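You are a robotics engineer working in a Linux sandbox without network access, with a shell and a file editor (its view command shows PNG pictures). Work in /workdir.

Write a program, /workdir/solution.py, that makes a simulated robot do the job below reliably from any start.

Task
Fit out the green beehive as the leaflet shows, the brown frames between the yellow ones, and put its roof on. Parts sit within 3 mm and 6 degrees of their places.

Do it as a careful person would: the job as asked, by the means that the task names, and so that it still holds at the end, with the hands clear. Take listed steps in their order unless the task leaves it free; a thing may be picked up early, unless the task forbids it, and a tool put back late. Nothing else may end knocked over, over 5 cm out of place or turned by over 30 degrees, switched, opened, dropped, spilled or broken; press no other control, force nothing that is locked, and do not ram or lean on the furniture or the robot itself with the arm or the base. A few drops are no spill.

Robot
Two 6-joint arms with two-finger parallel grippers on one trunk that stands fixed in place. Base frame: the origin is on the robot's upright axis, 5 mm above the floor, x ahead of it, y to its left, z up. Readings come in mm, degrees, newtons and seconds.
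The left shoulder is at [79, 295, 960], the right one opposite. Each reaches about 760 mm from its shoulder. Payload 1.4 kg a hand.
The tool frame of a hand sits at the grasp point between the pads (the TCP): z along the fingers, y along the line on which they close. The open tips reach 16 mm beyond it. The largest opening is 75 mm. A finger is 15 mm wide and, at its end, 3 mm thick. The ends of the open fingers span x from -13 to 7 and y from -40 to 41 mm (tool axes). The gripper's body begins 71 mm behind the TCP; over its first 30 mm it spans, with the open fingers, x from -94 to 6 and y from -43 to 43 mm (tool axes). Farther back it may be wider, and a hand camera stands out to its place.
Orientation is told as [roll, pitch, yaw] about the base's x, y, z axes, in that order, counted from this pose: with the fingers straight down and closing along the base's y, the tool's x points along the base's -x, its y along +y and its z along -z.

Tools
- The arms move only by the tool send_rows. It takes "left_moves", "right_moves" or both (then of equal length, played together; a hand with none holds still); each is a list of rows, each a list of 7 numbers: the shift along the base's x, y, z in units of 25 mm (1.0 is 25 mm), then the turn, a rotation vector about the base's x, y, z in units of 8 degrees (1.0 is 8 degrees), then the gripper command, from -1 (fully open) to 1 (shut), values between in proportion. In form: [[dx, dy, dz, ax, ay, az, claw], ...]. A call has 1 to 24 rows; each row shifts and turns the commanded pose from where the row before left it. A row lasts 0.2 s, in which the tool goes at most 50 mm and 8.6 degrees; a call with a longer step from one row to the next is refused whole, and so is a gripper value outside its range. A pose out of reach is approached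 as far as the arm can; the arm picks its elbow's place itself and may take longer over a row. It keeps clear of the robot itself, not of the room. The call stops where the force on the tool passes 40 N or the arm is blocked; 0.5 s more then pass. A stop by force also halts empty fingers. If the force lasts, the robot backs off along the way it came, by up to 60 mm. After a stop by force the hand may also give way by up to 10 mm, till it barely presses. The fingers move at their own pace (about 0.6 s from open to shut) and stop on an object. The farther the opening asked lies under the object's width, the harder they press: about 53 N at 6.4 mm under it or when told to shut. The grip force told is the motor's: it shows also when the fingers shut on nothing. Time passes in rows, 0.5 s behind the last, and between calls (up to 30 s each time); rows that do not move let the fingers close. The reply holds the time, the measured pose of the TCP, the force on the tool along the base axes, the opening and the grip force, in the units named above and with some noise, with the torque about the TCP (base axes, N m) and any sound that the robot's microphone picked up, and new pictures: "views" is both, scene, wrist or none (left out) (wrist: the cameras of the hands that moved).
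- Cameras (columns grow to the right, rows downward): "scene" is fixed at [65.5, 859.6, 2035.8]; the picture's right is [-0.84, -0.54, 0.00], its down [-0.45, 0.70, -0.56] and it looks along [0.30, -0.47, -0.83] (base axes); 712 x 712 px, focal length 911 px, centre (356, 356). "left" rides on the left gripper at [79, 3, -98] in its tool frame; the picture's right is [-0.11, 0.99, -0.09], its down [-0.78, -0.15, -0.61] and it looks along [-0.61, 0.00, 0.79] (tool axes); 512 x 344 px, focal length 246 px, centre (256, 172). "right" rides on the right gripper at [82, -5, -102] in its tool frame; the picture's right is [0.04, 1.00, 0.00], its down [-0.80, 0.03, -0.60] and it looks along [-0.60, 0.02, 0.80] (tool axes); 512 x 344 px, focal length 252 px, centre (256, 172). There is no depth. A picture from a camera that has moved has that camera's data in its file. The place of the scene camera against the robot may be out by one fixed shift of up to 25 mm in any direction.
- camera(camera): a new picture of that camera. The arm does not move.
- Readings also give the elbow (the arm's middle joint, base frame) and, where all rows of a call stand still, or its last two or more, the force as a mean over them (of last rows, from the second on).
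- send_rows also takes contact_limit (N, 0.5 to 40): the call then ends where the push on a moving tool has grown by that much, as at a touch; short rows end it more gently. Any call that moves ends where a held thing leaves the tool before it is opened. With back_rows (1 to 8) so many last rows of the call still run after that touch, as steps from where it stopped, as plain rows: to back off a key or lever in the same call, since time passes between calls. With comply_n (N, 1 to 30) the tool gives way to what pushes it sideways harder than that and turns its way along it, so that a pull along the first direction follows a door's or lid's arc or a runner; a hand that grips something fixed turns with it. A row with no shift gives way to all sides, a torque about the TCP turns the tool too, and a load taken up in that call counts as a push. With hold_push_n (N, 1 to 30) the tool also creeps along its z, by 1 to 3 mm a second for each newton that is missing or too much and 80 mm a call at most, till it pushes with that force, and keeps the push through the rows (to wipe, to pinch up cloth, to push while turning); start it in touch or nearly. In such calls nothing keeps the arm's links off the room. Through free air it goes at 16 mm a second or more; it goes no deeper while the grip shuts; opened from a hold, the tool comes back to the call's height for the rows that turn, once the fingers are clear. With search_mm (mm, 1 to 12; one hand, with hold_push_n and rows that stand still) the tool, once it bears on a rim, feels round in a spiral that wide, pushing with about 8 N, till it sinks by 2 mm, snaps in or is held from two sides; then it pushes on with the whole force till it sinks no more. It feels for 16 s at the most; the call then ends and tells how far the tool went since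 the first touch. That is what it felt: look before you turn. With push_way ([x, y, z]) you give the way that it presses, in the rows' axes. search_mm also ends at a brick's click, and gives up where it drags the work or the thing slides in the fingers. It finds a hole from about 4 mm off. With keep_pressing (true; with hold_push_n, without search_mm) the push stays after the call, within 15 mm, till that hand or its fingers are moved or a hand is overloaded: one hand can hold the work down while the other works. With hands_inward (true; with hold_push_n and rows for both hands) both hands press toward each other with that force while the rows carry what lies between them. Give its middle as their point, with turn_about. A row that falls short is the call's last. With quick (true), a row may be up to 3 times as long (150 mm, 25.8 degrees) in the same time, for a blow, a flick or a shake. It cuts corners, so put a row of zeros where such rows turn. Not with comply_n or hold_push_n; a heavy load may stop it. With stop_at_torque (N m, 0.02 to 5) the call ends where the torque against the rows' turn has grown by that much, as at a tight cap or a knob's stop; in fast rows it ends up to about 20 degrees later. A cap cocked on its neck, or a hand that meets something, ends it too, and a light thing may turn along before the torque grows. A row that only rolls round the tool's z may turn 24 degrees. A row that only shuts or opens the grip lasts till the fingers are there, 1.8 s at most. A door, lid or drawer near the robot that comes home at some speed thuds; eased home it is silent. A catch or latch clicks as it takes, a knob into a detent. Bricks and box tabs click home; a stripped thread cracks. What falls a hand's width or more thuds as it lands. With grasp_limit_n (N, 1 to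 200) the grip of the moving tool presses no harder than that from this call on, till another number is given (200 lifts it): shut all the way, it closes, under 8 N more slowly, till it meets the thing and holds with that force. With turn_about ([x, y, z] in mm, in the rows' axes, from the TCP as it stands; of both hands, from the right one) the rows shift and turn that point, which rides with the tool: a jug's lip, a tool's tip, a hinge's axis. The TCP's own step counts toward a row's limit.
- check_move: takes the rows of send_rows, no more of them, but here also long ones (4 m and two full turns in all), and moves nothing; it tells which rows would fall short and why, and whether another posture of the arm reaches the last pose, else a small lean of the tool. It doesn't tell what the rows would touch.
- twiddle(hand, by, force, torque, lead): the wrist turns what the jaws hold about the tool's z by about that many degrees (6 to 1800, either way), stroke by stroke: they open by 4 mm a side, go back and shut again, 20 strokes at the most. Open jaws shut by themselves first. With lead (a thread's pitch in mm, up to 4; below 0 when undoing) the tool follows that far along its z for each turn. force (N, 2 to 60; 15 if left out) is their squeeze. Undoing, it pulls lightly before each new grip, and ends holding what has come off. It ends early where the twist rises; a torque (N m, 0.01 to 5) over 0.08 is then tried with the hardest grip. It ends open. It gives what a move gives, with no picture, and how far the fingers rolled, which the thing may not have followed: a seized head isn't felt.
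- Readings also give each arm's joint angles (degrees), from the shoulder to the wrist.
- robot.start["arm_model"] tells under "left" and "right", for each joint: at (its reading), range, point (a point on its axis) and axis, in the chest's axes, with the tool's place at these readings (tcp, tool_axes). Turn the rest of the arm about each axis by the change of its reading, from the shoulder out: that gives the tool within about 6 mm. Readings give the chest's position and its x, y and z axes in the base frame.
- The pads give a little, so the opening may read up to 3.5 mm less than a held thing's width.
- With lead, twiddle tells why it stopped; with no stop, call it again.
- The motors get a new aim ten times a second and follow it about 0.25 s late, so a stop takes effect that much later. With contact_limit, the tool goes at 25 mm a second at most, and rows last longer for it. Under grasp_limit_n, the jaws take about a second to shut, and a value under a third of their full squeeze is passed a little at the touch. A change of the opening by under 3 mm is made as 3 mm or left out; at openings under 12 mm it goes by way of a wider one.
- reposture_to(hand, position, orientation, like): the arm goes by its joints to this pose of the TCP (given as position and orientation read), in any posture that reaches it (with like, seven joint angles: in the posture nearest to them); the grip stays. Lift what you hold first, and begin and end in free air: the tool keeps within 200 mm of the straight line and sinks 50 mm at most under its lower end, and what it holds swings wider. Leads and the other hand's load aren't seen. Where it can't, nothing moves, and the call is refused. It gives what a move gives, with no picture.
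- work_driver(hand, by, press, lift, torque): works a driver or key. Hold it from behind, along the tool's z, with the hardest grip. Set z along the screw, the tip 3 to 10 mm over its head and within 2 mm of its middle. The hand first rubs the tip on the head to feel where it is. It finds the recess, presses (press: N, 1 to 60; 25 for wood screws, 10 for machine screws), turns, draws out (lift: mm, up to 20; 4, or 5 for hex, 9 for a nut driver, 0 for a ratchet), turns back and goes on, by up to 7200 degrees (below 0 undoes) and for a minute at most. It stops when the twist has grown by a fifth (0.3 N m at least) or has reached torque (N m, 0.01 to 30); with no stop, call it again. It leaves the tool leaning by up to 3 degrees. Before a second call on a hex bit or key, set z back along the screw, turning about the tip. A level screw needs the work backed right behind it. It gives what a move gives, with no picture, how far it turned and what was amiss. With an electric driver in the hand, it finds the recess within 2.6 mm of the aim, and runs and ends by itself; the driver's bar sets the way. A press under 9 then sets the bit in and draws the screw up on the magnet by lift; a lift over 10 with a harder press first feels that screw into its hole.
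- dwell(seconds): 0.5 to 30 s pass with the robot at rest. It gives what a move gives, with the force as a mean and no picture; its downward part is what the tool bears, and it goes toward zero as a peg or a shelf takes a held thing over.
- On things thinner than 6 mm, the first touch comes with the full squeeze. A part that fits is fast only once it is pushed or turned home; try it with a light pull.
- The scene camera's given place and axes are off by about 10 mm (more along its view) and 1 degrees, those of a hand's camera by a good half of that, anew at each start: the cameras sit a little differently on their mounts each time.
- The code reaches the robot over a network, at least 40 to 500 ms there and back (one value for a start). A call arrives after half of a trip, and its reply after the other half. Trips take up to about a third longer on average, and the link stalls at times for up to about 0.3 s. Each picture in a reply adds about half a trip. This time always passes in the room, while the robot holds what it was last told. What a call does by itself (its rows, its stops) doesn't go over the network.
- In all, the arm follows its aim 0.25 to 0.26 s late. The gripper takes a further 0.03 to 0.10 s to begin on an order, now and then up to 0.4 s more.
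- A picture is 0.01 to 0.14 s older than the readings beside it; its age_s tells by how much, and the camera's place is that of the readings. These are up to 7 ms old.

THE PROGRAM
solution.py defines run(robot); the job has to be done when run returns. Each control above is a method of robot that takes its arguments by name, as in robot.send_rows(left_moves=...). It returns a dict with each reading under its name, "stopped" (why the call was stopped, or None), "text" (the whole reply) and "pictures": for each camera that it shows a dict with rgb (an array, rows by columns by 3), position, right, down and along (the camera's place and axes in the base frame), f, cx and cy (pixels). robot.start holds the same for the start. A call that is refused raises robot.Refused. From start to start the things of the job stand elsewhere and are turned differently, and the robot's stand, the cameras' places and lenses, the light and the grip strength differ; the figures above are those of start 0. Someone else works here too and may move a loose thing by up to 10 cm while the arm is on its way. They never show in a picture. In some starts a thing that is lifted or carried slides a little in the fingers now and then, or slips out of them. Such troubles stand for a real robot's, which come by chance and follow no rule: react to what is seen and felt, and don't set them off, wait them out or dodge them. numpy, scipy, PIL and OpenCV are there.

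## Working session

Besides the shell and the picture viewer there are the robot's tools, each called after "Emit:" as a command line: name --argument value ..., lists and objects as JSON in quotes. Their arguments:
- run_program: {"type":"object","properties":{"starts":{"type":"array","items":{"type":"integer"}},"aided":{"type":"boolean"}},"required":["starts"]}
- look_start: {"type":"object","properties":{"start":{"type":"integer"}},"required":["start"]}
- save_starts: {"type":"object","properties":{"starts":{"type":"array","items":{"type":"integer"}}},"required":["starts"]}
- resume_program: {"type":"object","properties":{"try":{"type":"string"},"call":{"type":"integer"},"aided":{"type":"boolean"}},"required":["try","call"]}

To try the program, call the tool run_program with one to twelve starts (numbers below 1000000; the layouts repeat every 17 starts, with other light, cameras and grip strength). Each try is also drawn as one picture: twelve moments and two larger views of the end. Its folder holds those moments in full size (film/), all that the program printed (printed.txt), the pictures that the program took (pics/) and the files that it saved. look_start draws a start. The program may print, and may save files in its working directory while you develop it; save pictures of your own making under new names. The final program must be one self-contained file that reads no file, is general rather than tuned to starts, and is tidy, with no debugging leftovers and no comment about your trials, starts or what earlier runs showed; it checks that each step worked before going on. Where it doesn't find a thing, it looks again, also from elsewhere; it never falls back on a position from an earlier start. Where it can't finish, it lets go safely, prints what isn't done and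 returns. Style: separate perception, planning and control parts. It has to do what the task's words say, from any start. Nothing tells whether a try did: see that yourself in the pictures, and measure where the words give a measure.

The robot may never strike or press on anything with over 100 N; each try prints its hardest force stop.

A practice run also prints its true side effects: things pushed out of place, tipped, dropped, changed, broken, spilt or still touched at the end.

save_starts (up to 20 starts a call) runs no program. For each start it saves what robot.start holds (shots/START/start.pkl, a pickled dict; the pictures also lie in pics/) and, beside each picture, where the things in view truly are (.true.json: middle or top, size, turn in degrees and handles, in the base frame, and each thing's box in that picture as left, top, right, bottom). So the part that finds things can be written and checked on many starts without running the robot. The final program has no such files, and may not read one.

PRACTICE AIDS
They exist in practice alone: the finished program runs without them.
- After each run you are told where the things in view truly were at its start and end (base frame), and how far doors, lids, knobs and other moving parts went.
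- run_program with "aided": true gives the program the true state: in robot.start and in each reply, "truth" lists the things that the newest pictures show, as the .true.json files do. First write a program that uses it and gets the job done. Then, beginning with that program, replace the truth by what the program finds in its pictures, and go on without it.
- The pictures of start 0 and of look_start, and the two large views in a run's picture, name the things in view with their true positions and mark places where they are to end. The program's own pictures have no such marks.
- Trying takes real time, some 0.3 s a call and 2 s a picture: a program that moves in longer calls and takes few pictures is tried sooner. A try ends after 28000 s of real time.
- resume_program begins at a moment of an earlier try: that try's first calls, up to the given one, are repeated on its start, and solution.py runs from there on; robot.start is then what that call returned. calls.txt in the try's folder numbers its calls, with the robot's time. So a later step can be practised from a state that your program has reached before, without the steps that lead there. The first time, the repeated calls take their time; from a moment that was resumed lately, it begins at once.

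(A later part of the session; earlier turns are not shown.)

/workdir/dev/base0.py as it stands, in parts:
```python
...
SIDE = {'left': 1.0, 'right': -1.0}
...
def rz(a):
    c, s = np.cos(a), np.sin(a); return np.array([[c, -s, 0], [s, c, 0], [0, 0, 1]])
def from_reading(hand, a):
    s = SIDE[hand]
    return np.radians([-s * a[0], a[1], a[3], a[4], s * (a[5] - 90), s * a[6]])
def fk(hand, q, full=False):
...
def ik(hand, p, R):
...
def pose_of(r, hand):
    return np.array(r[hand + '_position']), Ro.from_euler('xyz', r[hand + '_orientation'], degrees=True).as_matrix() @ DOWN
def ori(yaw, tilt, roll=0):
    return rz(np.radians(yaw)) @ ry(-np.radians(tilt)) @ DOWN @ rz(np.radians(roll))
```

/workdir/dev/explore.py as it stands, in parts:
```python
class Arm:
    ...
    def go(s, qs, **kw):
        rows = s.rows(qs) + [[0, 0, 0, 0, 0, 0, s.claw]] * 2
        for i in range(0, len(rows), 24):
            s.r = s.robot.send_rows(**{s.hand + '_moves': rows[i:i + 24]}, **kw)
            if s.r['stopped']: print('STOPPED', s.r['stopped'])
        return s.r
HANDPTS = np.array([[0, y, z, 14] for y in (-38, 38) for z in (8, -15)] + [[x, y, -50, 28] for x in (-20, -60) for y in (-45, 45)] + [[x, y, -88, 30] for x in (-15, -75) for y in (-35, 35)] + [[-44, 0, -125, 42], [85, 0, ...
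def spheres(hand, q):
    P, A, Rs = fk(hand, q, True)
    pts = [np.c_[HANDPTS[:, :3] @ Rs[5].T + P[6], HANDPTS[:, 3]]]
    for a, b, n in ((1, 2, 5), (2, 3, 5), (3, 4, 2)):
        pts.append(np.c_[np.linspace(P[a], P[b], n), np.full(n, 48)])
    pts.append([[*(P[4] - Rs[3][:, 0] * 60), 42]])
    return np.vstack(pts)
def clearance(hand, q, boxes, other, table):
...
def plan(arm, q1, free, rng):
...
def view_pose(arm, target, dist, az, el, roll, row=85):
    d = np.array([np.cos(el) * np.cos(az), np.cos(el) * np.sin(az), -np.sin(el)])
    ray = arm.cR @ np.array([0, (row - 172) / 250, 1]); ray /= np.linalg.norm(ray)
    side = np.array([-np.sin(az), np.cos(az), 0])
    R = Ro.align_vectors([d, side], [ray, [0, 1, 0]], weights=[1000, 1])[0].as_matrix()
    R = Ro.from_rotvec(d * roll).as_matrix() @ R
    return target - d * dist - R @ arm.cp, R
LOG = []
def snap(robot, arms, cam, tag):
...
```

```bash
cd /workdir; head -5 runs/004_start8/calls.txt | cut -c1-250; python3 - <<'EOF'
import sys; sys.path.insert(0,'/workdir/dev')
from base0 import *
for s in [8,3,12]:
    L=pickle.load(open(f'/workdir/runs/004_start{s}/log.pkl','rb'))['log']
    bad={}
    prev={}
    keys=set()
    for i,e in enumerate(L):
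        h=e['cam']
        keys|=set(e['read'].keys())
        if h=='scene': continue
        d=np.degrees(from_reading(h,e['read'][h+'_joint angles'])-e['cmd'][h])
        if np.abs(d).max()>3 and h not in bad:
            bad[h]=i; print(s,i,h,e['tag'],d,'from',np.degrees(prev[h]),'to',np.degrees(e['cmd'][h]), fk(h,prev[h])[0],fk(h,e['cmd'][h])[0]); print({k:v for k,v in e['read'].items() if not k.startswith(('left_','right_','chest'))})
        prev[h]=e['cmd'][h]
    print(keys)
EOF
```

```text
1 2.7 s send_rows
2 5.5 s send_rows
3 5.7 s camera
4 7.1 s dwell
5 9.5 s send_rows
8 51 left vent slide [-0.76 -5.96 -6.68 28.04  7.46 83.44] from [-60.94   9.61 156.1  -13.11  66.23 103.55] to [-59.24  11.86 162.68 -44.54  54.04  -1.04] [311.41 125.39 842.47] [309.07 145.66 836.58]
{'stopped': None, 'time': 330.4, 'left hand out of reach, approached as far as the arm can': "row 6 (row 6: the arm would meet the robot's body; short by 3.0 mm and 3.0 degrees)", "left joints allow a turn about the tool's z of": [0.0, -30.0]}
8 90 right cell plug [  9.56 -39.89 -25.51 111.65   7.62  32.31] from [  9.26  21.68  85.34  82.42 -16.1  -41.85] to [ 21.24  18.19 165.01 -64.35  -1.42 -38.41] [ 356.32 -269.86  957.71] [ 371.33 -154.12  816.4 ]
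{'stopped': None, 'time': 638.9, 'right hand out of reach, approached as far as the arm can': "row 2 (row 2: the arm would meet the robot's body; short by 6.0 mm and 2.0 degrees)", "right joints allow a turn about the tool's z of": [120.0, 0.0]}
{'left_torque', 'left_elbow', 'right_force', 'left hand out of reach, approached as far as the arm can', 'right_torque', 'right_joint angles', 'left_mean force', 'time', 'chest position', 'stopped', 'right_mean force', "left joints allow a turn about the tool's z of", "right joints allow a turn about the tool's z of", 'right_finger_gap', 'left_grip_force', 'left_force', 'left_position', 'right_position', 'left_orientation', 'left_finger_gap', 'right_grip_force', 'right hand out of reach, approached as far as the arm can', 'left_joint angles', 'right_elbow', 'chest axes', 'right_orientation'}
3 27 left cork float [  6.    -0.86  -3.81  -1.06 -12.99 -19.48] from [  6.26  -3.73 151.22  -2.86 -39.38 -79.86] to [-52.2  -18.24 161.71  14.46  50.89  62.68] [377.92 262.39 857.02] [259.73 212.8  848.07]
{'stopped': None, 'time': 133.6, 'left hand out of reach, approached as far as the arm can': "row 2 (row 2: the arm would meet the robot's body; short by 2.0 mm and 3.0 degrees)", "left joints allow a turn about the tool's z of": [100.0, 0.0]}
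3 73 right hive box [ 12.24  -7.61  30.05 -19.65 -25.03 -93.11] from [ 68.58  37.09  90.73  35.65 -59.58 -78.67] to [ 44.66  51.51  30.85  74.25 -11.17 105.71] [340.    80.9  877.96] [ 512.54   43.46 1010.96]
{'stopped': None, 'time': 349.9, 'right hand out of reach, approached as far as the arm can': 'row 1 (row 1: the arm would meet the other arm; short by 7.0 mm and 4.0 degrees)', "right joints allow a turn about the tool's z of": [0.0, -100.0]}
{'left_torque', 'left_elbow', 'right_force', 'left hand out of reach, approached as far as the arm can', 'right_torque', 'right_joint angles', 'left_mean force', 'time', 'chest position', 'stopped', 'right_mean force', "left joints allow a turn about the tool's z of", "right joints allow a turn about the tool's z of", 'right_finger_gap', 'left_grip_force', 'left_force', 'left_position', 'right_position', 'left_orientation', 'left_finger_gap', 'right_grip_force', 'right hand out of reach, approached as far as the arm can', 'left_joint angles', 'right_elbow', 'chest axes', 'right_orientation'}
12 37 left cell plug [ 5.1  -5.67 -5.34 -0.53 -6.22  3.91] from [ 14.95  32.71  96.44  23.33 -18.58  27.71] to [-53.1   15.27 170.94 -69.57  11.92  20.59] [523.12 348.72 856.37] [266.67  56.72 820.24]
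{'stopped': None, 'time': 235.6, 'left hand out of reach, approached as far as the arm can': "row 13 (row 13: the arm would meet the robot's body; short by 4.0 mm and 1.0 degrees)", "left joints allow a turn about the tool's z of": [120.0, 0.0]}
12 69 right hive box [  -1.98  -24.09   54.14  -47.86   14.89 -117.82] from [ 69.21  21.95 131.78 -24.12 -52.01 -90.31] to [ 53.58  39.89  38.56  81.16 -22.29 102.72] [314.7   77.85 877.32] [ 439.65   41.41 1075.46]
{'stopped': None, 'time': 442.6, "right joints allow a turn about the tool's z of": [100.0, -130.0]}
{'left_torque', 'left_elbow', 'right_force', 'left hand out of reach, approached as far as the arm can', 'right_torque', 'right_joint angles', 'left_mean force', 'time', 'chest position', 'stopped', 'right_mean force', "left joints allow a turn about the tool's z of", "right joints allow a turn about the tool's z of", 'right_finger_gap', 'left_grip_force', 'left_force', 'left_position', 'right_position', 'left_orientation', 'left_finger_gap', 'right_grip_force', 'right hand out of reach, approached as far as the arm can', 'left_joint angles', 'right_elbow', 'chest axes', 'right_orientation'}
```

```bash
cd /workdir
cat > dev/mont.py <<'EOF'
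import pickle, sys, cv2, numpy as np
def mont(L, idx, cols=4, sc=1, out='/workdir/tmp/a.png', flip=True):
    ims=[]
    for i in idx:
        im=L[i]['rgb'][:,:,::-1].copy()
        if im.shape[0]!=344: im=cv2.resize(im,(512,344))
        elif flip: im=im[::-1,::-1].copy()
        if sc!=1: im=cv2.resize(im,None,fx=sc,fy=sc,interpolation=cv2.INTER_CUBIC if sc>1 else cv2.INTER_AREA)
        cv2.putText(im,f"{i} {L[i].get('tag','')}",(5,18),0,0.6,(0,255,255),2); ims.append(im)
    while len(ims)%cols: ims.append(ims[0]*0)
    cv2.imwrite(out,np.vstack([np.hstack(ims[k:k+cols]) for k in range(0,len(ims),cols)]))
if __name__=='__main__':
    L=pickle.load(open(sys.argv[1]+'/log.pkl','rb'))['log']
    mont(L,eval(sys.argv[2]),int(sys.argv[3]),float(sys.argv[4]))
EOF
python3 dev/mont.py runs/004_start8 "range(11,31)" 4 1
```

```text
(no output)
```

View /workdir/tmp/a.png

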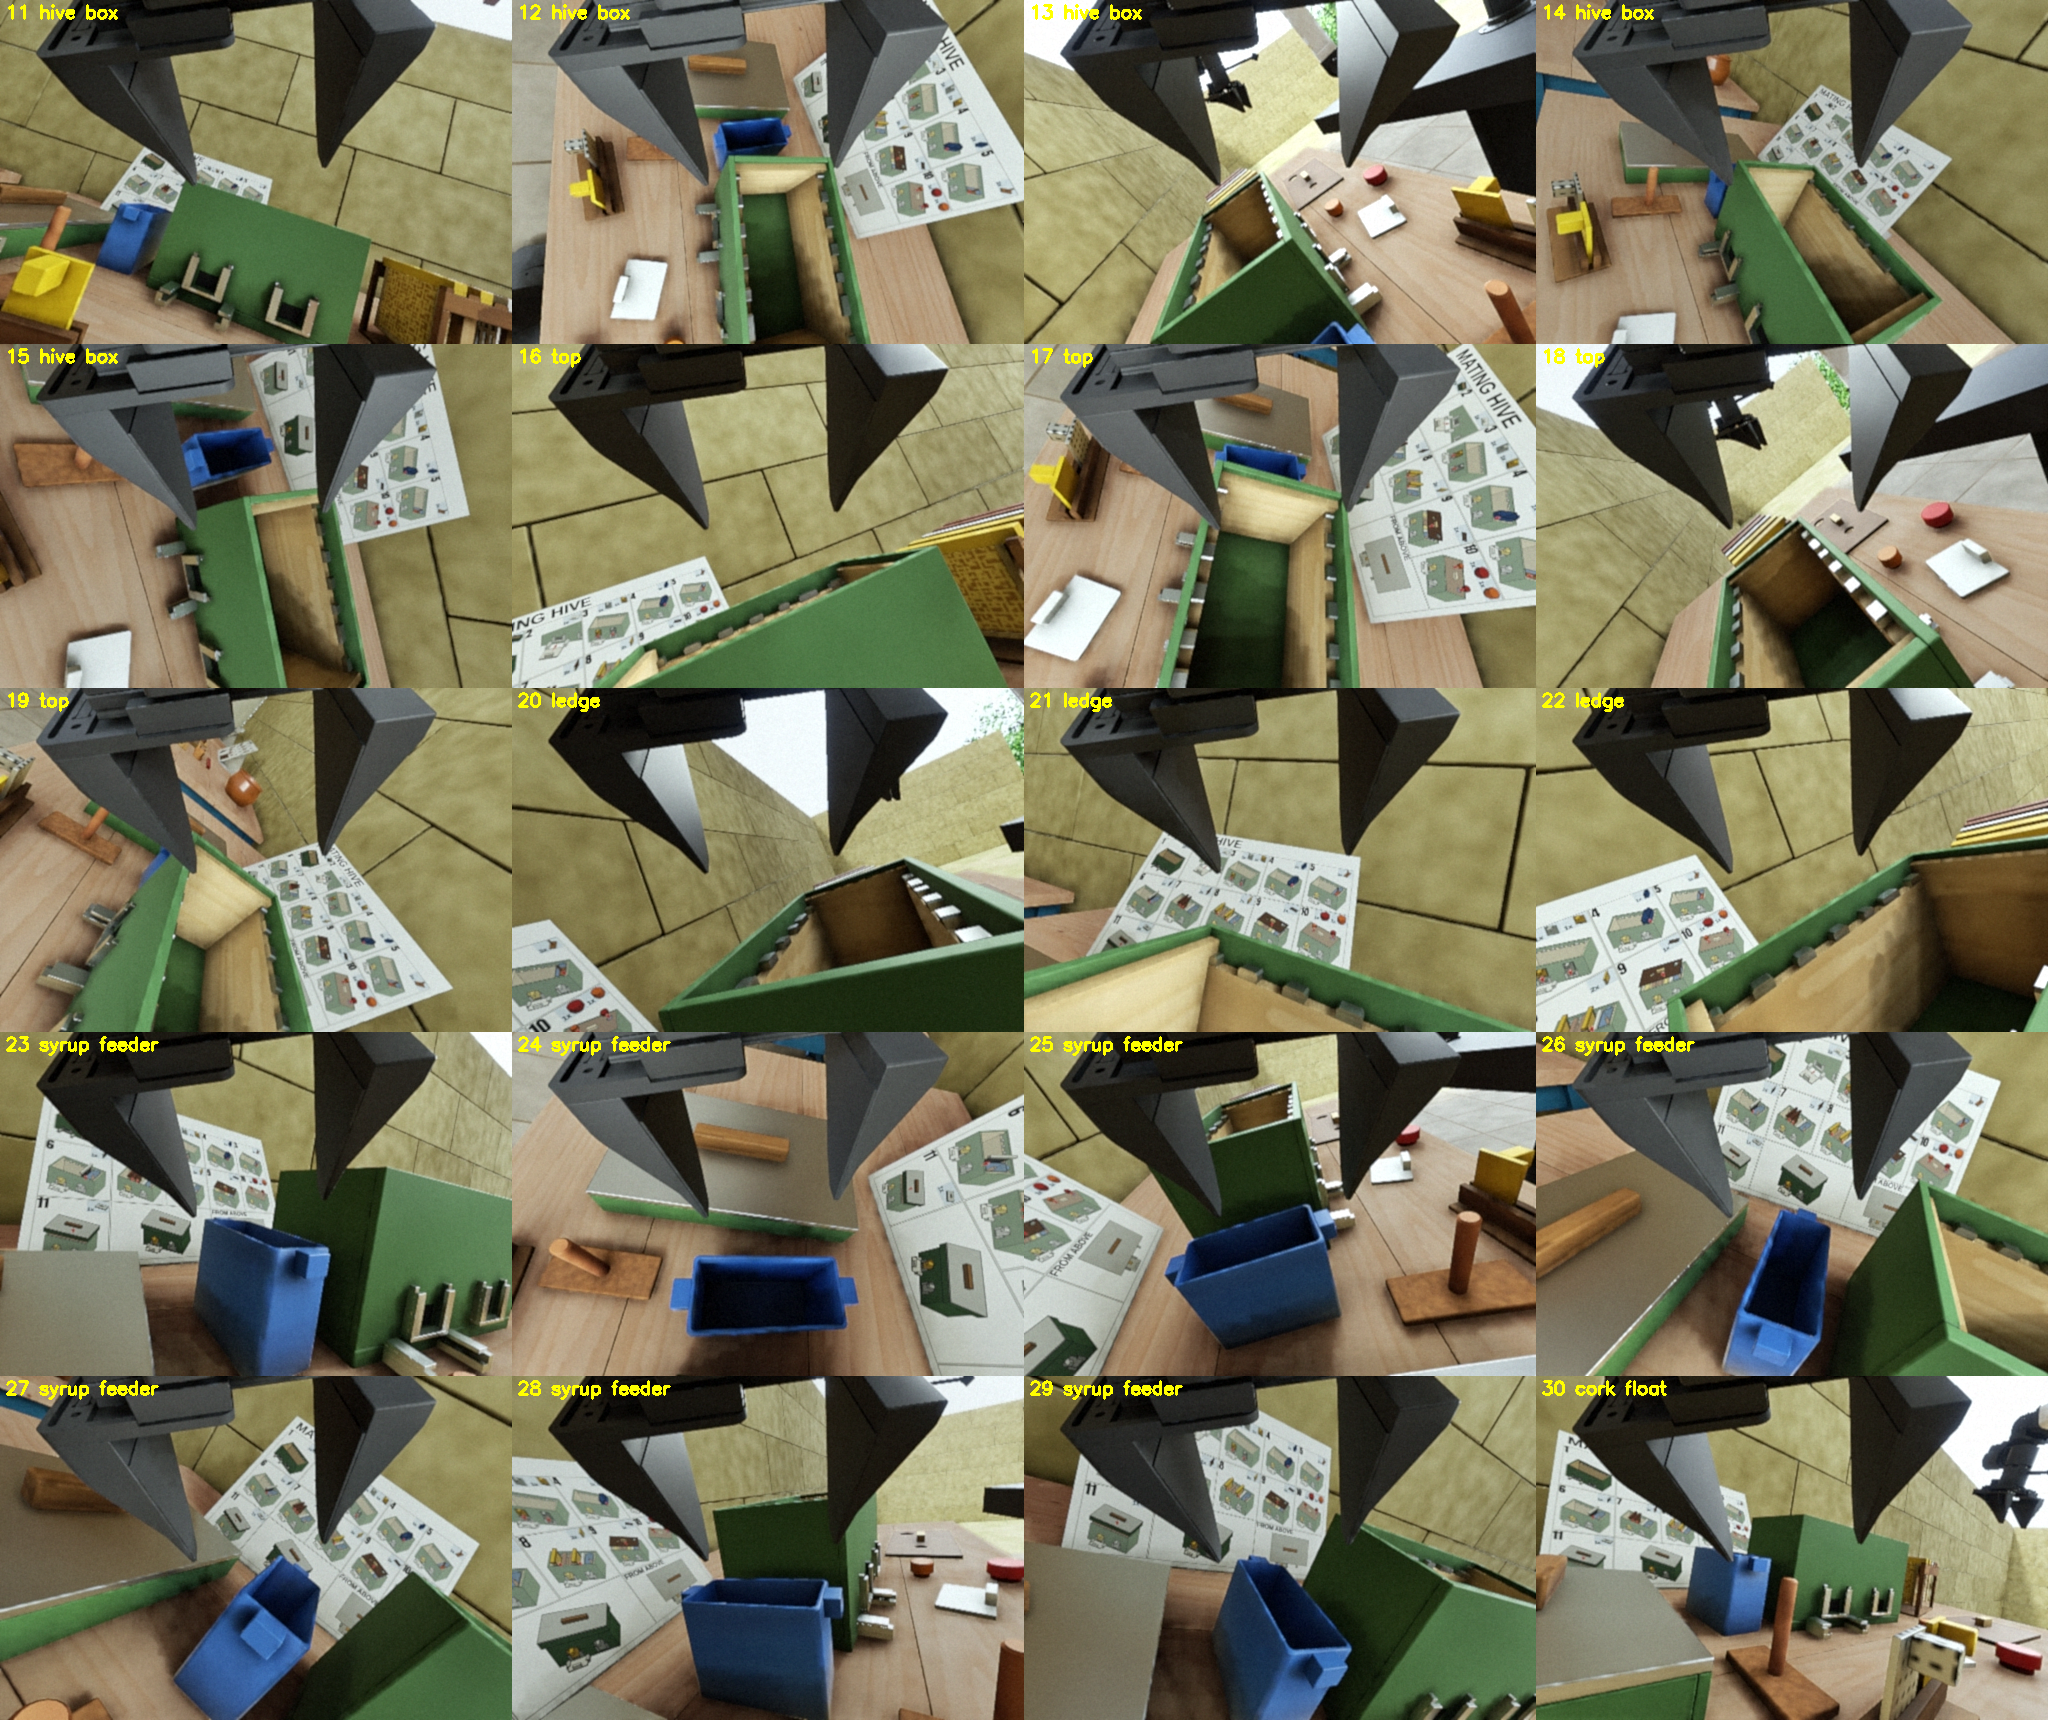

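```bash
cd /workdir && python3 - <<'EOF'
import pickle
for s in (8,3,12):
    L=pickle.load(open(f'runs/004_start{s}/log.pkl','rb'))['log']
    import itertools
    print(s,[(k,[i for i,_ in g][0]) for k,g in itertools.groupby(enumerate(L),key=lambda a:a[1]['cam'][0]+':'+a[1]['tag'])])
EOF
python3 dev/mont.py runs/004_start8 "[44,45,46,47,48,49,50,51,52,57,58,59]" 4 1
```

```text
8 [('s:scene', 0), ('l:fingers', 1), ('r:fingers', 6), ('l:hive box', 11), ('l:top', 16), ('l:ledge', 20), ('l:syrup feeder', 23), ('l:cork float', 30), ('l:hive roof', 37), ('l:entrance slide', 44), ('l:vent slide', 51), ('l:landing board', 57), ('r:hive box', 64), ('r:top', 69), ('r:ledge', 73), ('r:honey frame', 76), ('r:brood frame', 78), ('r:honey frame', 82), ('r:crown board', 83), ('r:cell plug', 90), ('r:feed bung', 95)]
3 [('s:scene', 0), ('l:fingers', 1), ('r:fingers', 6), ('l:hive box', 11), ('l:top', 16), ('l:syrup feeder', 20), ('l:cork float', 27), ('l:cell plug', 34), ('l:feed bung', 39), ('l:hive roof', 44), ('l:entrance slide', 51), ('l:vent slide', 58), ('l:landing board', 65), ('r:hive box', 72), ('r:top', 77), ('r:ledge', 81), ('r:honey frame', 84), ('r:brood frame', 86), ('r:honey frame', 90), ('r:crown board', 92)]
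12 [('s:scene', 0), ('l:fingers', 1), ('r:fingers', 6), ('l:hive box', 11), ('l:top', 16), ('l:ledge', 20), ('l:syrup feeder', 23), ('l:cork float', 30), ('l:cell plug', 37), ('l:hive roof', 42), ('l:entrance slide', 48), ('l:vent slide', 54), ('l:landing board', 61), ('r:hive box', 68), ('r:top', 73), ('r:ledge', 77), ('r:honey frame', 80), ('r:brood frame', 82), ('r:honey frame', 86), ('r:crown board', 88), ('r:feed bung', 95)]
```

View /workdir/tmp/a.png

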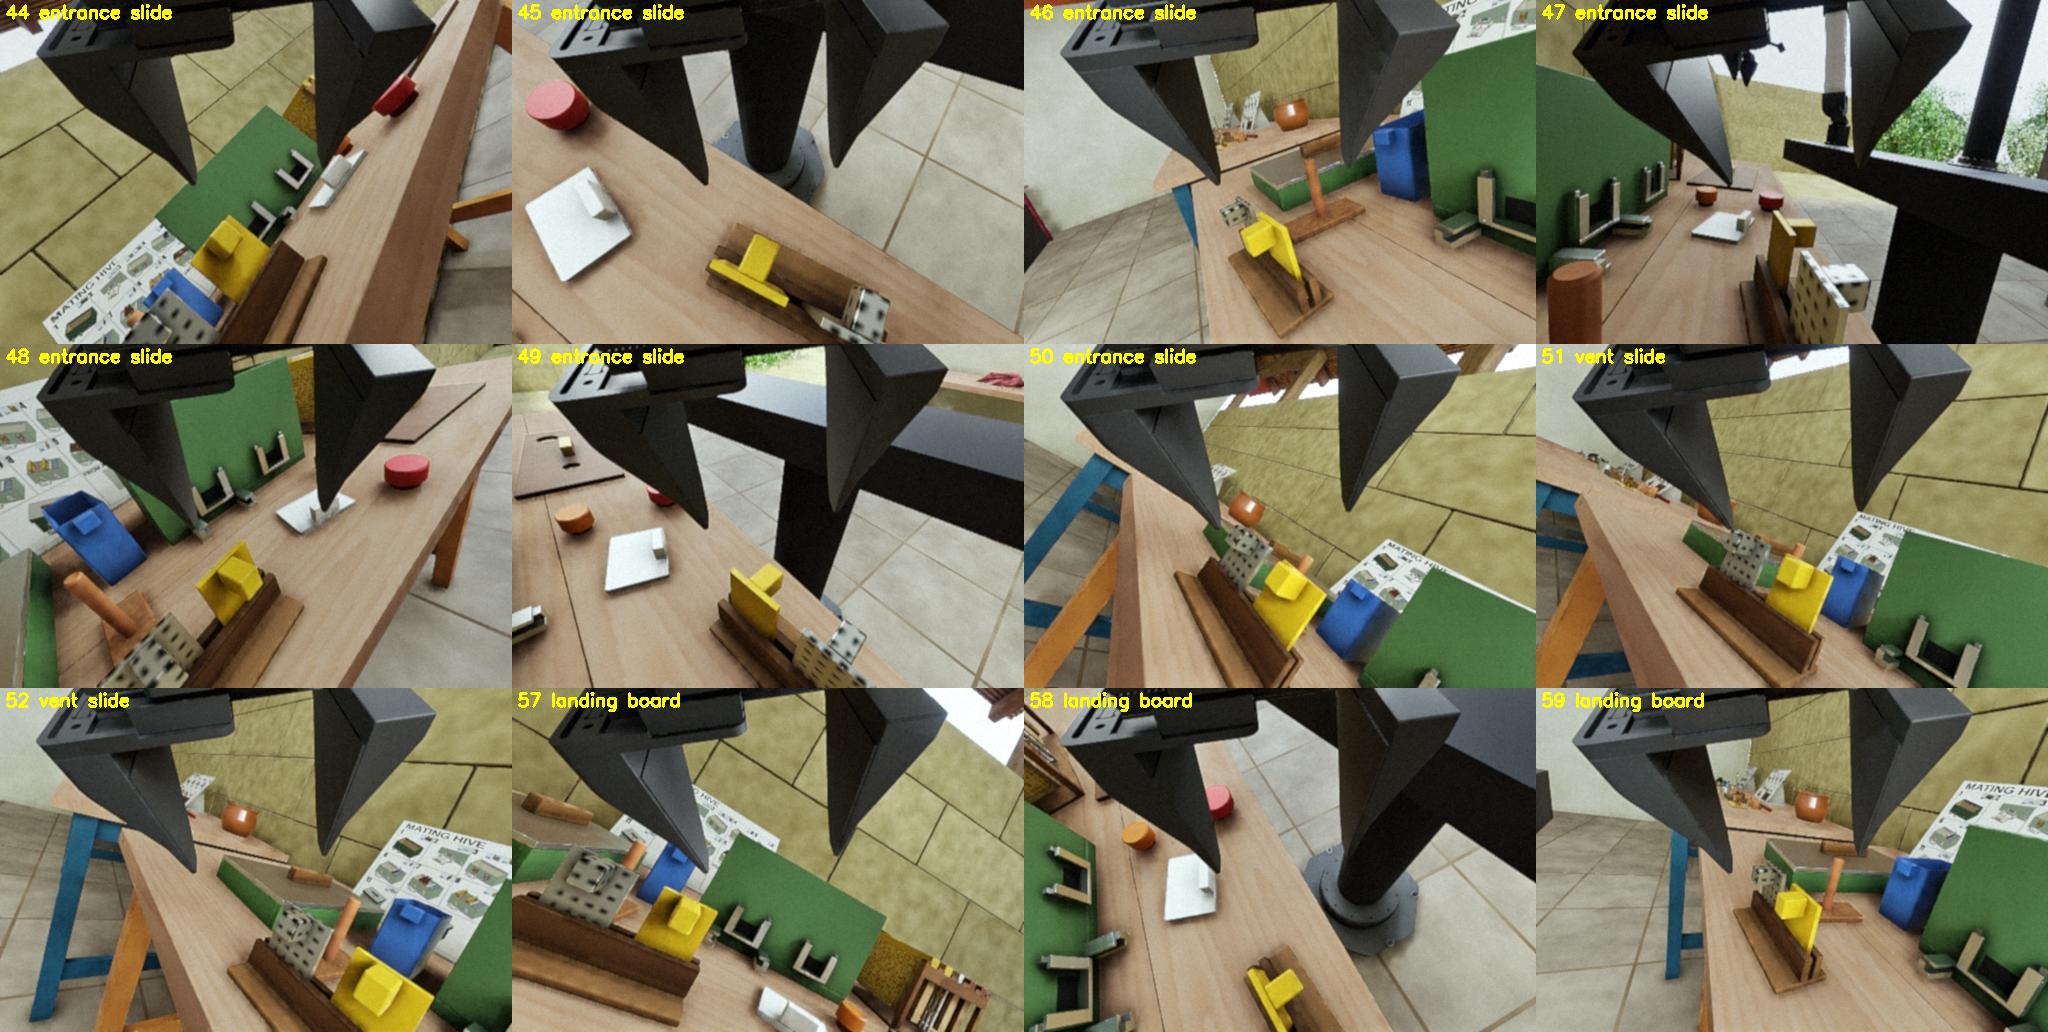

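```bash
cd /workdir && cat > tmp/ov.py <<'EOF'
import sys; sys.path.insert(0,'/workdir/dev')
from base0 import *
import cv2, itertools
from mont import mont
D=pickle.load(open('runs/004_start8/log.pkl','rb')); L=D['log']
idx=[12,14,23,25,46,48,64,66,69,76,83,85]
for i in idx:
    e=L[i]; im=e['rgb'].copy(); Rc=np.array([e['right'],e['down'],e['along']])
    for t in D['truth']:
        C=np.array(list(itertools.product((-.5,.5),repeat=3)))*t['size']@rz(np.radians(t['yaw'])).T+t['centre']
        X=(C-e['position'])@Rc.T
        if X[:,2].min()<20: continue
        uv=X[:,:2]/X[:,2:]*e['f']+[e['cx'],e['cy']]
        for a in range(8):
            for b in (1,2,4):
                if not a&b: cv2.line(im,tuple(uv[a].astype(int)),tuple(uv[a|b].astype(int)),(255,0,255),1)
    e['rgb']=im
mont(L,idx)
EOF
python3 tmp/ov.py
```

```text
(no output)
```

View /workdir/tmp/a.png

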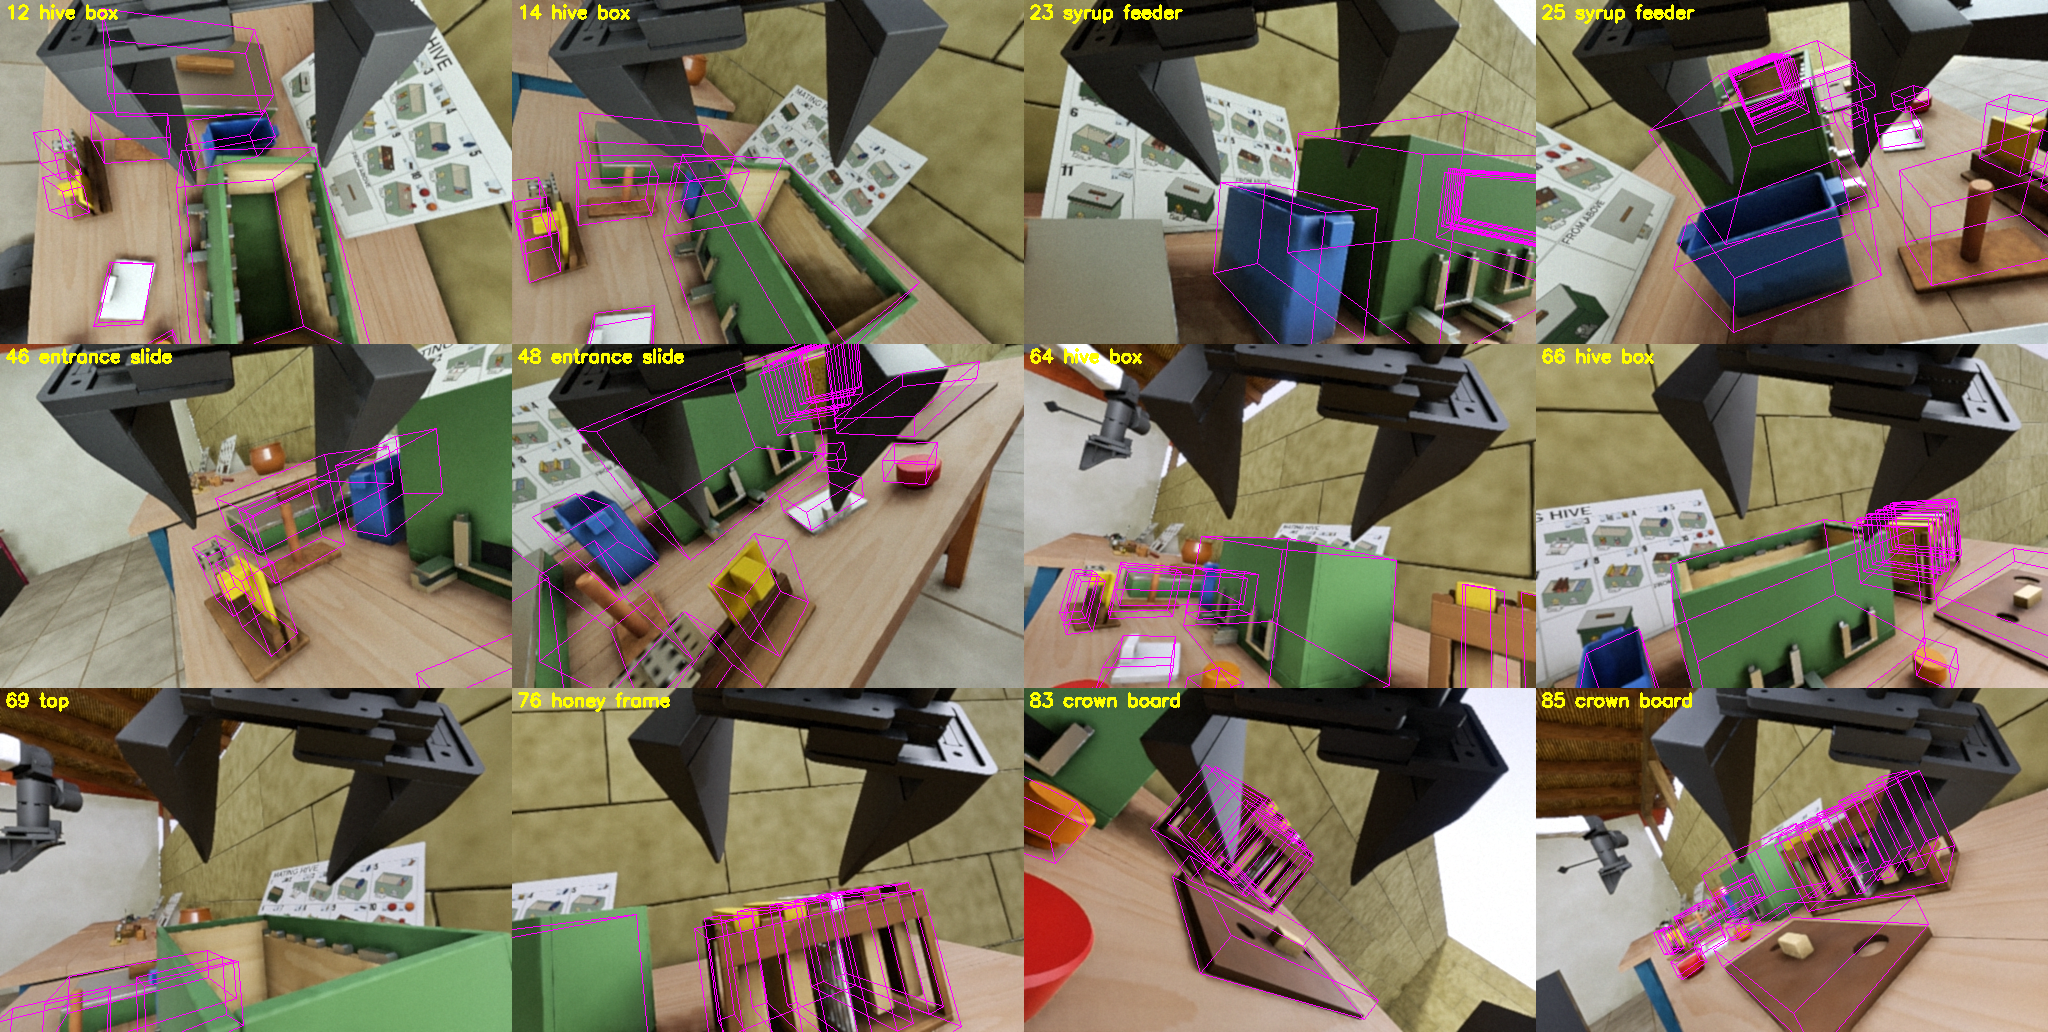

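```bash
cd /workdir && python3 - <<'EOF'
s=open('dev/explore.py').read()
s=s.replace("""            if s.r['stopped']: print('STOPPED', s.r['stopped'])
        return s.r""","""            short = [v for k, v in s.r.items() if 'out of reach' in k]
            if s.r['stopped'] or short:
                print('STOPPED', s.r['stopped'], short)
                s.r = s.robot.send_rows(**{s.hand + '_moves': [[0, 0, 0, 0, 0, 0, s.claw]] * 2})
                s.p, s.R = pose_of(s.r, s.hand); s.q = from_reading(s.hand, s.r[s.hand + '_joint angles'])
                return None
        return s.r
    def ok(s, qs):
        keep = s.p, s.R, s.q
        rows = []
        for q1 in qs:
            q0 = s.q
            for t in np.linspace(0, 1, 24 // len(qs) + 1)[1:]:
                p, R = fk(s.hand, q0 + (q1 - q0) * t)
                rows.append([float(v) for v in [*((p - s.p) / 25), *(np.degrees(Ro.from_matrix(R @ s.R.T).as_rotvec()) / 8), s.claw]])
                s.p, s.R = p, R
            s.q = q1
        s.p, s.R, s.q = keep
        t = s.robot.check_move(**{s.hand + '_moves': rows})['text']
        CHECKS.append((s.hand, s.q, qs, t))
        return 'fall short' not in t""")
s=s.replace("HANDPTS = np.array([[0, y, z, 14] for y in (-38, 38) for z in (8, -15)] + [[x, y, -50, 28] for x in (-20, -60) for y in (-45, 45)]","CHECKS = []\nHANDPTS = np.array([[-3, y, z, 12] for y in (-2, 2) for z in (8, -15)] + [[x, y, -50, 26] for x in (-20, -60) for y in (-12, 12)]")
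open('dev/explore.py','w').write(s)
EOF
cat dev/base0.py dev/explore.py > solution.py; cat >> solution.py <<'EOF'
def run(robot):
    rng = np.random.default_rng(2)
    arms = {h: Arm(robot, h) for h in SIDE}
    T = robot.start['truth']
    table = min(t['foot_top_z'][0] for t in T)
    boxes = []
    for t in T:
        c, R, s = np.array(t['centre']), rz(np.radians(t['yaw'])), np.array(t['size']) / 2
        if t['name'] == 'hive box':
            boxes += [(c + R @ [0, 17, 0], R, s - [0, 17, 0]), (c - [0, 0, 45], R, s - [0, 0, 45])]
        else: boxes.append((c, R, s + (8 if 'frame' in t['name'] else 0)))
    roof = [t for t in T if t['name'] == 'hive roof'][0]
    boxes.append((np.array([roof['centre'][0] + 350, roof['centre'][1] - 50, 850]), np.eye(3), np.array([130, 300, 150])))
    park = {h: ik(h, np.array([300, 520 * SIDE[h], 1020.]), ori(40 * SIDE[h], 15)) for h in SIDE}
    for h in SIDE:
        arms[h].go([park[h]]); snap(robot, arms, h, 'fingers'); arms[h].claw = 1; arms[h].go([park[h]] * 4); snap(robot, arms, h, 'fingers')
    snap(robot, arms, 'scene', 'scene')
    jobs = []
    for t in T:
        n = t['name']; c = np.array(t['centre']); R = rz(np.radians(t['yaw'])); s = np.array(t['size'])
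        h = 'left' if c[1] > -60 else 'right'
        if n == 'hive box':
            for hh in SIDE:
                jobs += [(hh, n, c, 450, 6), (hh, n, c, 330, 4), (hh, 'front', c + R @ [-45, -65, -45], 165, 7), (hh, 'vent', c + R @ [60, -55, -45], 165, 4),
                         (hh, 'top', c + R @ [0, 20, 70], 230, 3), (hh, 'ledge', c + R @ [-60 * SIDE[hh], -45, 65], 140, 3)]
        elif n in ('honey frame', 'brood frame'): jobs += [(h, n, c + [0, 0, 25], 230, 3)]
        elif n in ('cell plug', 'feed bung', 'landing board'): jobs += [(h, n, c, 150, 3)]
    def visit(h, jobs):
        arm = arms[h]; oh = 'left' if h == 'right' else 'right'
        other = spheres(oh, arms[oh].q) + [0, 0, 0, 25]
        free = lambda q: clearance(h, q, boxes, other, table) > 14
        for hh, n, c, dist, cnt in jobs:
            if hh != h: continue
            cands = []
            for k in range(4000):
                az, el, roll = rng.uniform(-np.pi, np.pi), rng.uniform(-1 if n == 'grip' else 0.25, 1.55), rng.uniform(-3, 3)
                q = ik(h, *view_pose(arm, c, dist * rng.uniform(0.85, 1.1), az, el, roll, rng.uniform(60, 100)))
                if q is not None and clearance(h, q, boxes, other, table) > 18:
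                    cands.append((q, np.array([np.cos(el) * np.cos(az), np.cos(el) * np.sin(az), 1.5 * el])))
            if not cands: print('no view', n); continue
            ch = [max(cands, key=lambda a: a[1][2])]
            while len(ch) < cnt: ch.append(max(cands, key=lambda a: min(np.linalg.norm(a[1] - b[1]) for b in ch)))
            for q, d in ch:
                path = plan(arm, q, free, rng)
                if path is None or not arm.ok(path): print('no path', n); continue
                arm.go(path); snap(robot, arms, h, n)
        for k in range(10):
            path = plan(arm, park[h], free, rng)
            if path is not None and arm.ok(path): break
        arm.go(path)
    for h in SIDE: visit(h, jobs)
    arms['left'].claw = -1
    q = ik('left', np.array([380, 60, 1060.]), ori(-40, 35))
    arms['left'].go([q]); p, R = fk('left', q)
    visit('right', [('right', 'grip', p + R @ [-30, 0, -60], 300, 8)])
    pickle.dump(dict(log=LOG, truth=T, checks=CHECKS), open('log.pkl', 'wb'))
EOF
cp solution.py dev/collect2.py
```

```text
(no output)
```

Emit:
run_program --starts '[2,13,7]' --aided true

```text
start 2: the program ran to its end; ended at 514 s after 282 calls; force stops 0; side effects: none; picture: runs/005_start2/film.png
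truly, at the start (base frame, mm): hive box middle [528.0, -132.0, 810.0], turned -101.0 degrees; honey frame middle [475.0, -373.0, 812.0], turned 80.0 degrees; brood frame middle [483.0, -332.0, 812.0], turned 80.0 degrees; brood frame middle [454.0, -494.0, 812.0], turned 80.0 degrees; honey frame middle [461.0, -453.0, 812.0], turned 80.0 degrees; queen excluder middle [468.0, -413.0, 806.0], turned 80.0 degrees; syrup feeder middle [384.0, 155.0, 779.0], turned 156.0 degrees; cork float middle [473.0, 120.0, 774.0], turned -98.0 degrees; crown board middle [291.0, -411.0, 747.0], turned -95.0 degrees; cell plug middle [326.0, -230.0, 747.0], turned -131.0 degrees; feed bung middle [366.0, -142.0, 747.0], turned -109.0 degrees; hive roof middle [627.0, 247.0, 767.0], turned -14.0 degrees; entrance slide middle [659.0, 52.0, 771.0], turned -36.0 degrees; vent slide middle [606.0, 90.0, 771.0], turned -36.0 degrees; landing board middle [331.0, -25.0, 745.0], turned -101.0 degrees; frame rest middle [468.0, -413.0, 796.0], turned -100.0 degrees
truly, at the end (base frame, mm): hive box middle [528.0, -132.0, 810.0], turned -101.0 degrees; honey frame middle [475.0, -373.0, 812.0], turned 80.0 degrees; brood frame middle [483.0, -332.0, 812.0], turned 80.0 degrees; brood frame middle [454.0, -494.0, 812.0], turned 80.0 degrees; honey frame middle [461.0, -453.0, 812.0], turned 80.0 degrees; queen excluder middle [468.0, -413.0, 806.0], turned 80.0 degrees; syrup feeder middle [384.0, 155.0, 779.0], turned 156.0 degrees; crown board middle [291.0, -411.0, 747.0], turned -95.0 degrees; cell plug middle [326.0, -230.0, 747.0], turned -131.0 degrees; feed bung middle [366.0, -142.0, 747.0], turned -109.0 degrees; hive roof middle [627.0, 247.0, 767.0], turned -14.0 degrees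; entrance slide middle [659.0, 52.0, 771.0], turned -36.0 degrees; vent slide middle [606.0, 90.0, 771.0], turned -36.0 degrees; landing board middle [331.0, -25.0, 745.0], turned -101.0 degrees; frame rest middle [468.0, -413.0, 796.0], turned -100.0 degrees; slide holder middle [636.0, 76.0, 746.0], turned -36.0 degrees
no view vent
no path landing board
no view vent
no path cell plug

start 13: the program ran to its end; ended at 670 s after 320 calls; force stops 0; side effects: none; picture: runs/005_start13/film.png
truly, at the start (base frame, mm): hive box middle [470.0, 195.0, 805.0], turned -70.0 degrees; honey frame middle [601.0, -32.0, 807.0], turned 134.0 degrees; brood frame middle [575.0, -6.0, 807.0], turned 134.0 degrees; brood frame middle [652.0, -86.0, 807.0], turned 134.0 degrees; honey frame middle [677.0, -113.0, 807.0], turned 134.0 degrees; queen excluder middle [626.0, -59.0, 801.0], turned 134.0 degrees; syrup feeder middle [247.0, 282.0, 776.0], turned 15.0 degrees; cork float middle [350.0, 340.0, 773.0], turned -80.0 degrees; crown board middle [436.0, -172.0, 748.0], turned -65.0 degrees; cell plug middle [294.0, 18.0, 748.0], turned -68.0 degrees; feed bung middle [407.0, -17.0, 748.0], turned -95.0 degrees; hive roof middle [318.0, 467.0, 766.0], turned 15.0 degrees; entrance slide middle [448.0, 374.0, 771.0], turned -166.0 degrees; vent slide middle [506.0, 388.0, 771.0], turned -166.0 degrees; landing board middle [324.0, 97.0, 746.0], turned -91.0 degrees; slide holder middle [478.0, 376.0, 750.0], turned -166.0 degrees
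truly, at the end (base frame, mm): hive box middle [470.0, 195.0, 805.0], turned -70.0 degrees; honey frame middle [601.0, -32.0, 807.0], turned 134.0 degrees; brood frame middle [575.0, -6.0, 807.0], turned 134.0 degrees; brood frame middle [652.0, -86.0, 807.0], turned 134.0 degrees; honey frame middle [677.0, -113.0, 807.0], turned 134.0 degrees; queen excluder middle [626.0, -59.0, 801.0], turned 134.0 degrees; syrup feeder middle [247.0, 282.0, 776.0], turned 15.0 degrees; crown board middle [436.0, -172.0, 748.0], turned -65.0 degrees; cell plug middle [294.0, 18.0, 748.0], turned -68.0 degrees; feed bung middle [407.0, -17.0, 748.0], turned -95.0 degrees; hive roof middle [318.0, 467.0, 766.0], turned 15.0 degrees; entrance slide middle [448.0, 374.0, 771.0], turned -166.0 degrees; vent slide middle [506.0, 388.0, 771.0], turned -166.0 degrees; landing board middle [290.0, 191.0, 746.0], turned -90.0 degrees; frame rest middle [626.0, -59.0, 792.0], turned -46.0 degrees; slide holder middle [478.0, 376.0, 750.0], turned -166.0 degrees
no path feed bung
no path landing board
no path landing board

start 7: the program ran to its end; ended at 672 s after 322 calls; force stops 0; side effects: none; picture: runs/005_start7/film.png
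truly, at the start (base frame, mm): hive box middle [540.0, -38.0, 819.0], turned -97.0 degrees; honey frame middle [525.0, -322.0, 820.0], turned 72.0 degrees; brood frame middle [513.0, -360.0, 820.0], turned 72.0 degrees; brood frame middle [489.0, -436.0, 820.0], turned 72.0 degrees; honey frame middle [476.0, -474.0, 820.0], turned 72.0 degrees; queen excluder middle [501.0, -398.0, 814.0], turned 72.0 degrees; syrup feeder middle [346.0, 140.0, 788.0], turned 176.0 degrees; cork float middle [617.0, 146.0, 783.0], turned 94.0 degrees; crown board middle [304.0, -356.0, 757.0], turned -98.0 degrees; cell plug middle [291.0, -95.0, 757.0], turned -117.0 degrees; feed bung middle [362.0, -182.0, 757.0], turned -62.0 degrees; hive roof middle [513.0, 320.0, 776.0], turned 3.0 degrees; entrance slide middle [423.0, 168.0, 781.0], turned -180.0 degrees; vent slide middle [488.0, 168.0, 781.0], turned -180.0 degrees; landing board middle [338.0, 6.0, 755.0], turned -104.0 degrees; frame rest middle [501.0, -398.0, 805.0], turned -108.0 degrees
truly, at the end (base frame, mm): hive box middle [540.0, -38.0, 819.0], turned -97.0 degrees; honey frame middle [525.0, -322.0, 820.0], turned 72.0 degrees; brood frame middle [513.0, -360.0, 820.0], turned 72.0 degrees; brood frame middle [489.0, -436.0, 820.0], turned 72.0 degrees; honey frame middle [476.0, -474.0, 820.0], turned 72.0 degrees; queen excluder middle [501.0, -398.0, 814.0], turned 72.0 degrees; syrup feeder middle [346.0, 140.0, 788.0], turned 176.0 degrees; cork float middle [617.0, 146.0, 783.0], turned 94.0 degrees; crown board middle [304.0, -356.0, 757.0], turned -98.0 degrees; cell plug middle [291.0, -95.0, 757.0], turned -117.0 degrees; feed bung middle [362.0, -182.0, 757.0], turned -62.0 degrees; hive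 roof middle [513.0, 320.0, 776.0], turned 3.0 degrees; entrance slide middle [423.0, 168.0, 781.0], turned -180.0 degrees; vent slide middle [488.0, 168.0, 781.0], turned -180.0 degrees; landing board middle [338.0, 6.0, 755.0], turned -104.0 degrees; slide holder middle [455.0, 163.0, 756.0], turned -180.0 degrees
```

```bash
cd /workdir; python3 - <<'EOF'
import pickle,sys
sys.path.insert(0,'dev')
from mont import mont
for s in (2,13,7):
    L=pickle.load(open(f'runs/005_start{s}/log.pkl','rb'))['log']
    import itertools
    print(s,[(k,[i for i,_ in g][0]) for k,g in itertools.groupby(enumerate(L),key=lambda a:a[1]['cam'][0]+':'+a[1]['tag'])],len(L))
L=pickle.load(open(f'runs/005_start7/log.pkl','rb'))['log']
idx=[i for i,e in enumerate(L) if e['tag'] in('front','vent')]
mont(L,idx[:16])
EOF
```

```text
2 [('l:fingers', 0), ('r:fingers', 2), ('s:scene', 4), ('l:hive box', 5), ('l:front', 15), ('l:top', 22), ('l:ledge', 25), ('l:landing board', 28), ('r:hive box', 30), ('r:front', 40), ('r:top', 47), ('r:ledge', 50), ('r:honey frame', 53), ('r:brood frame', 56), ('r:honey frame', 62), ('r:cell plug', 65), ('r:feed bung', 67), ('r:grip', 70)] 78
13 [('l:fingers', 0), ('r:fingers', 2), ('s:scene', 4), ('l:hive box', 5), ('l:front', 15), ('l:vent', 22), ('l:top', 26), ('l:ledge', 29), ('l:honey frame', 32), ('l:brood frame', 35), ('l:cell plug', 38), ('l:feed bung', 41), ('l:landing board', 43), ('r:hive box', 44), ('r:front', 54), ('r:vent', 61), ('r:top', 65), ('r:ledge', 68), ('r:brood frame', 71), ('r:honey frame', 74), ('r:grip', 77)] 85
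7 [('l:fingers', 0), ('r:fingers', 2), ('s:scene', 4), ('l:hive box', 5), ('l:front', 15), ('l:vent', 22), ('l:top', 26), ('l:ledge', 29), ('l:landing board', 32), ('r:hive box', 35), ('r:front', 45), ('r:vent', 52), ('r:top', 56), ('r:ledge', 59), ('r:honey frame', 62), ('r:brood frame', 65), ('r:honey frame', 71), ('r:cell plug', 74), ('r:feed bung', 77), ('r:grip', 80)] 88
```

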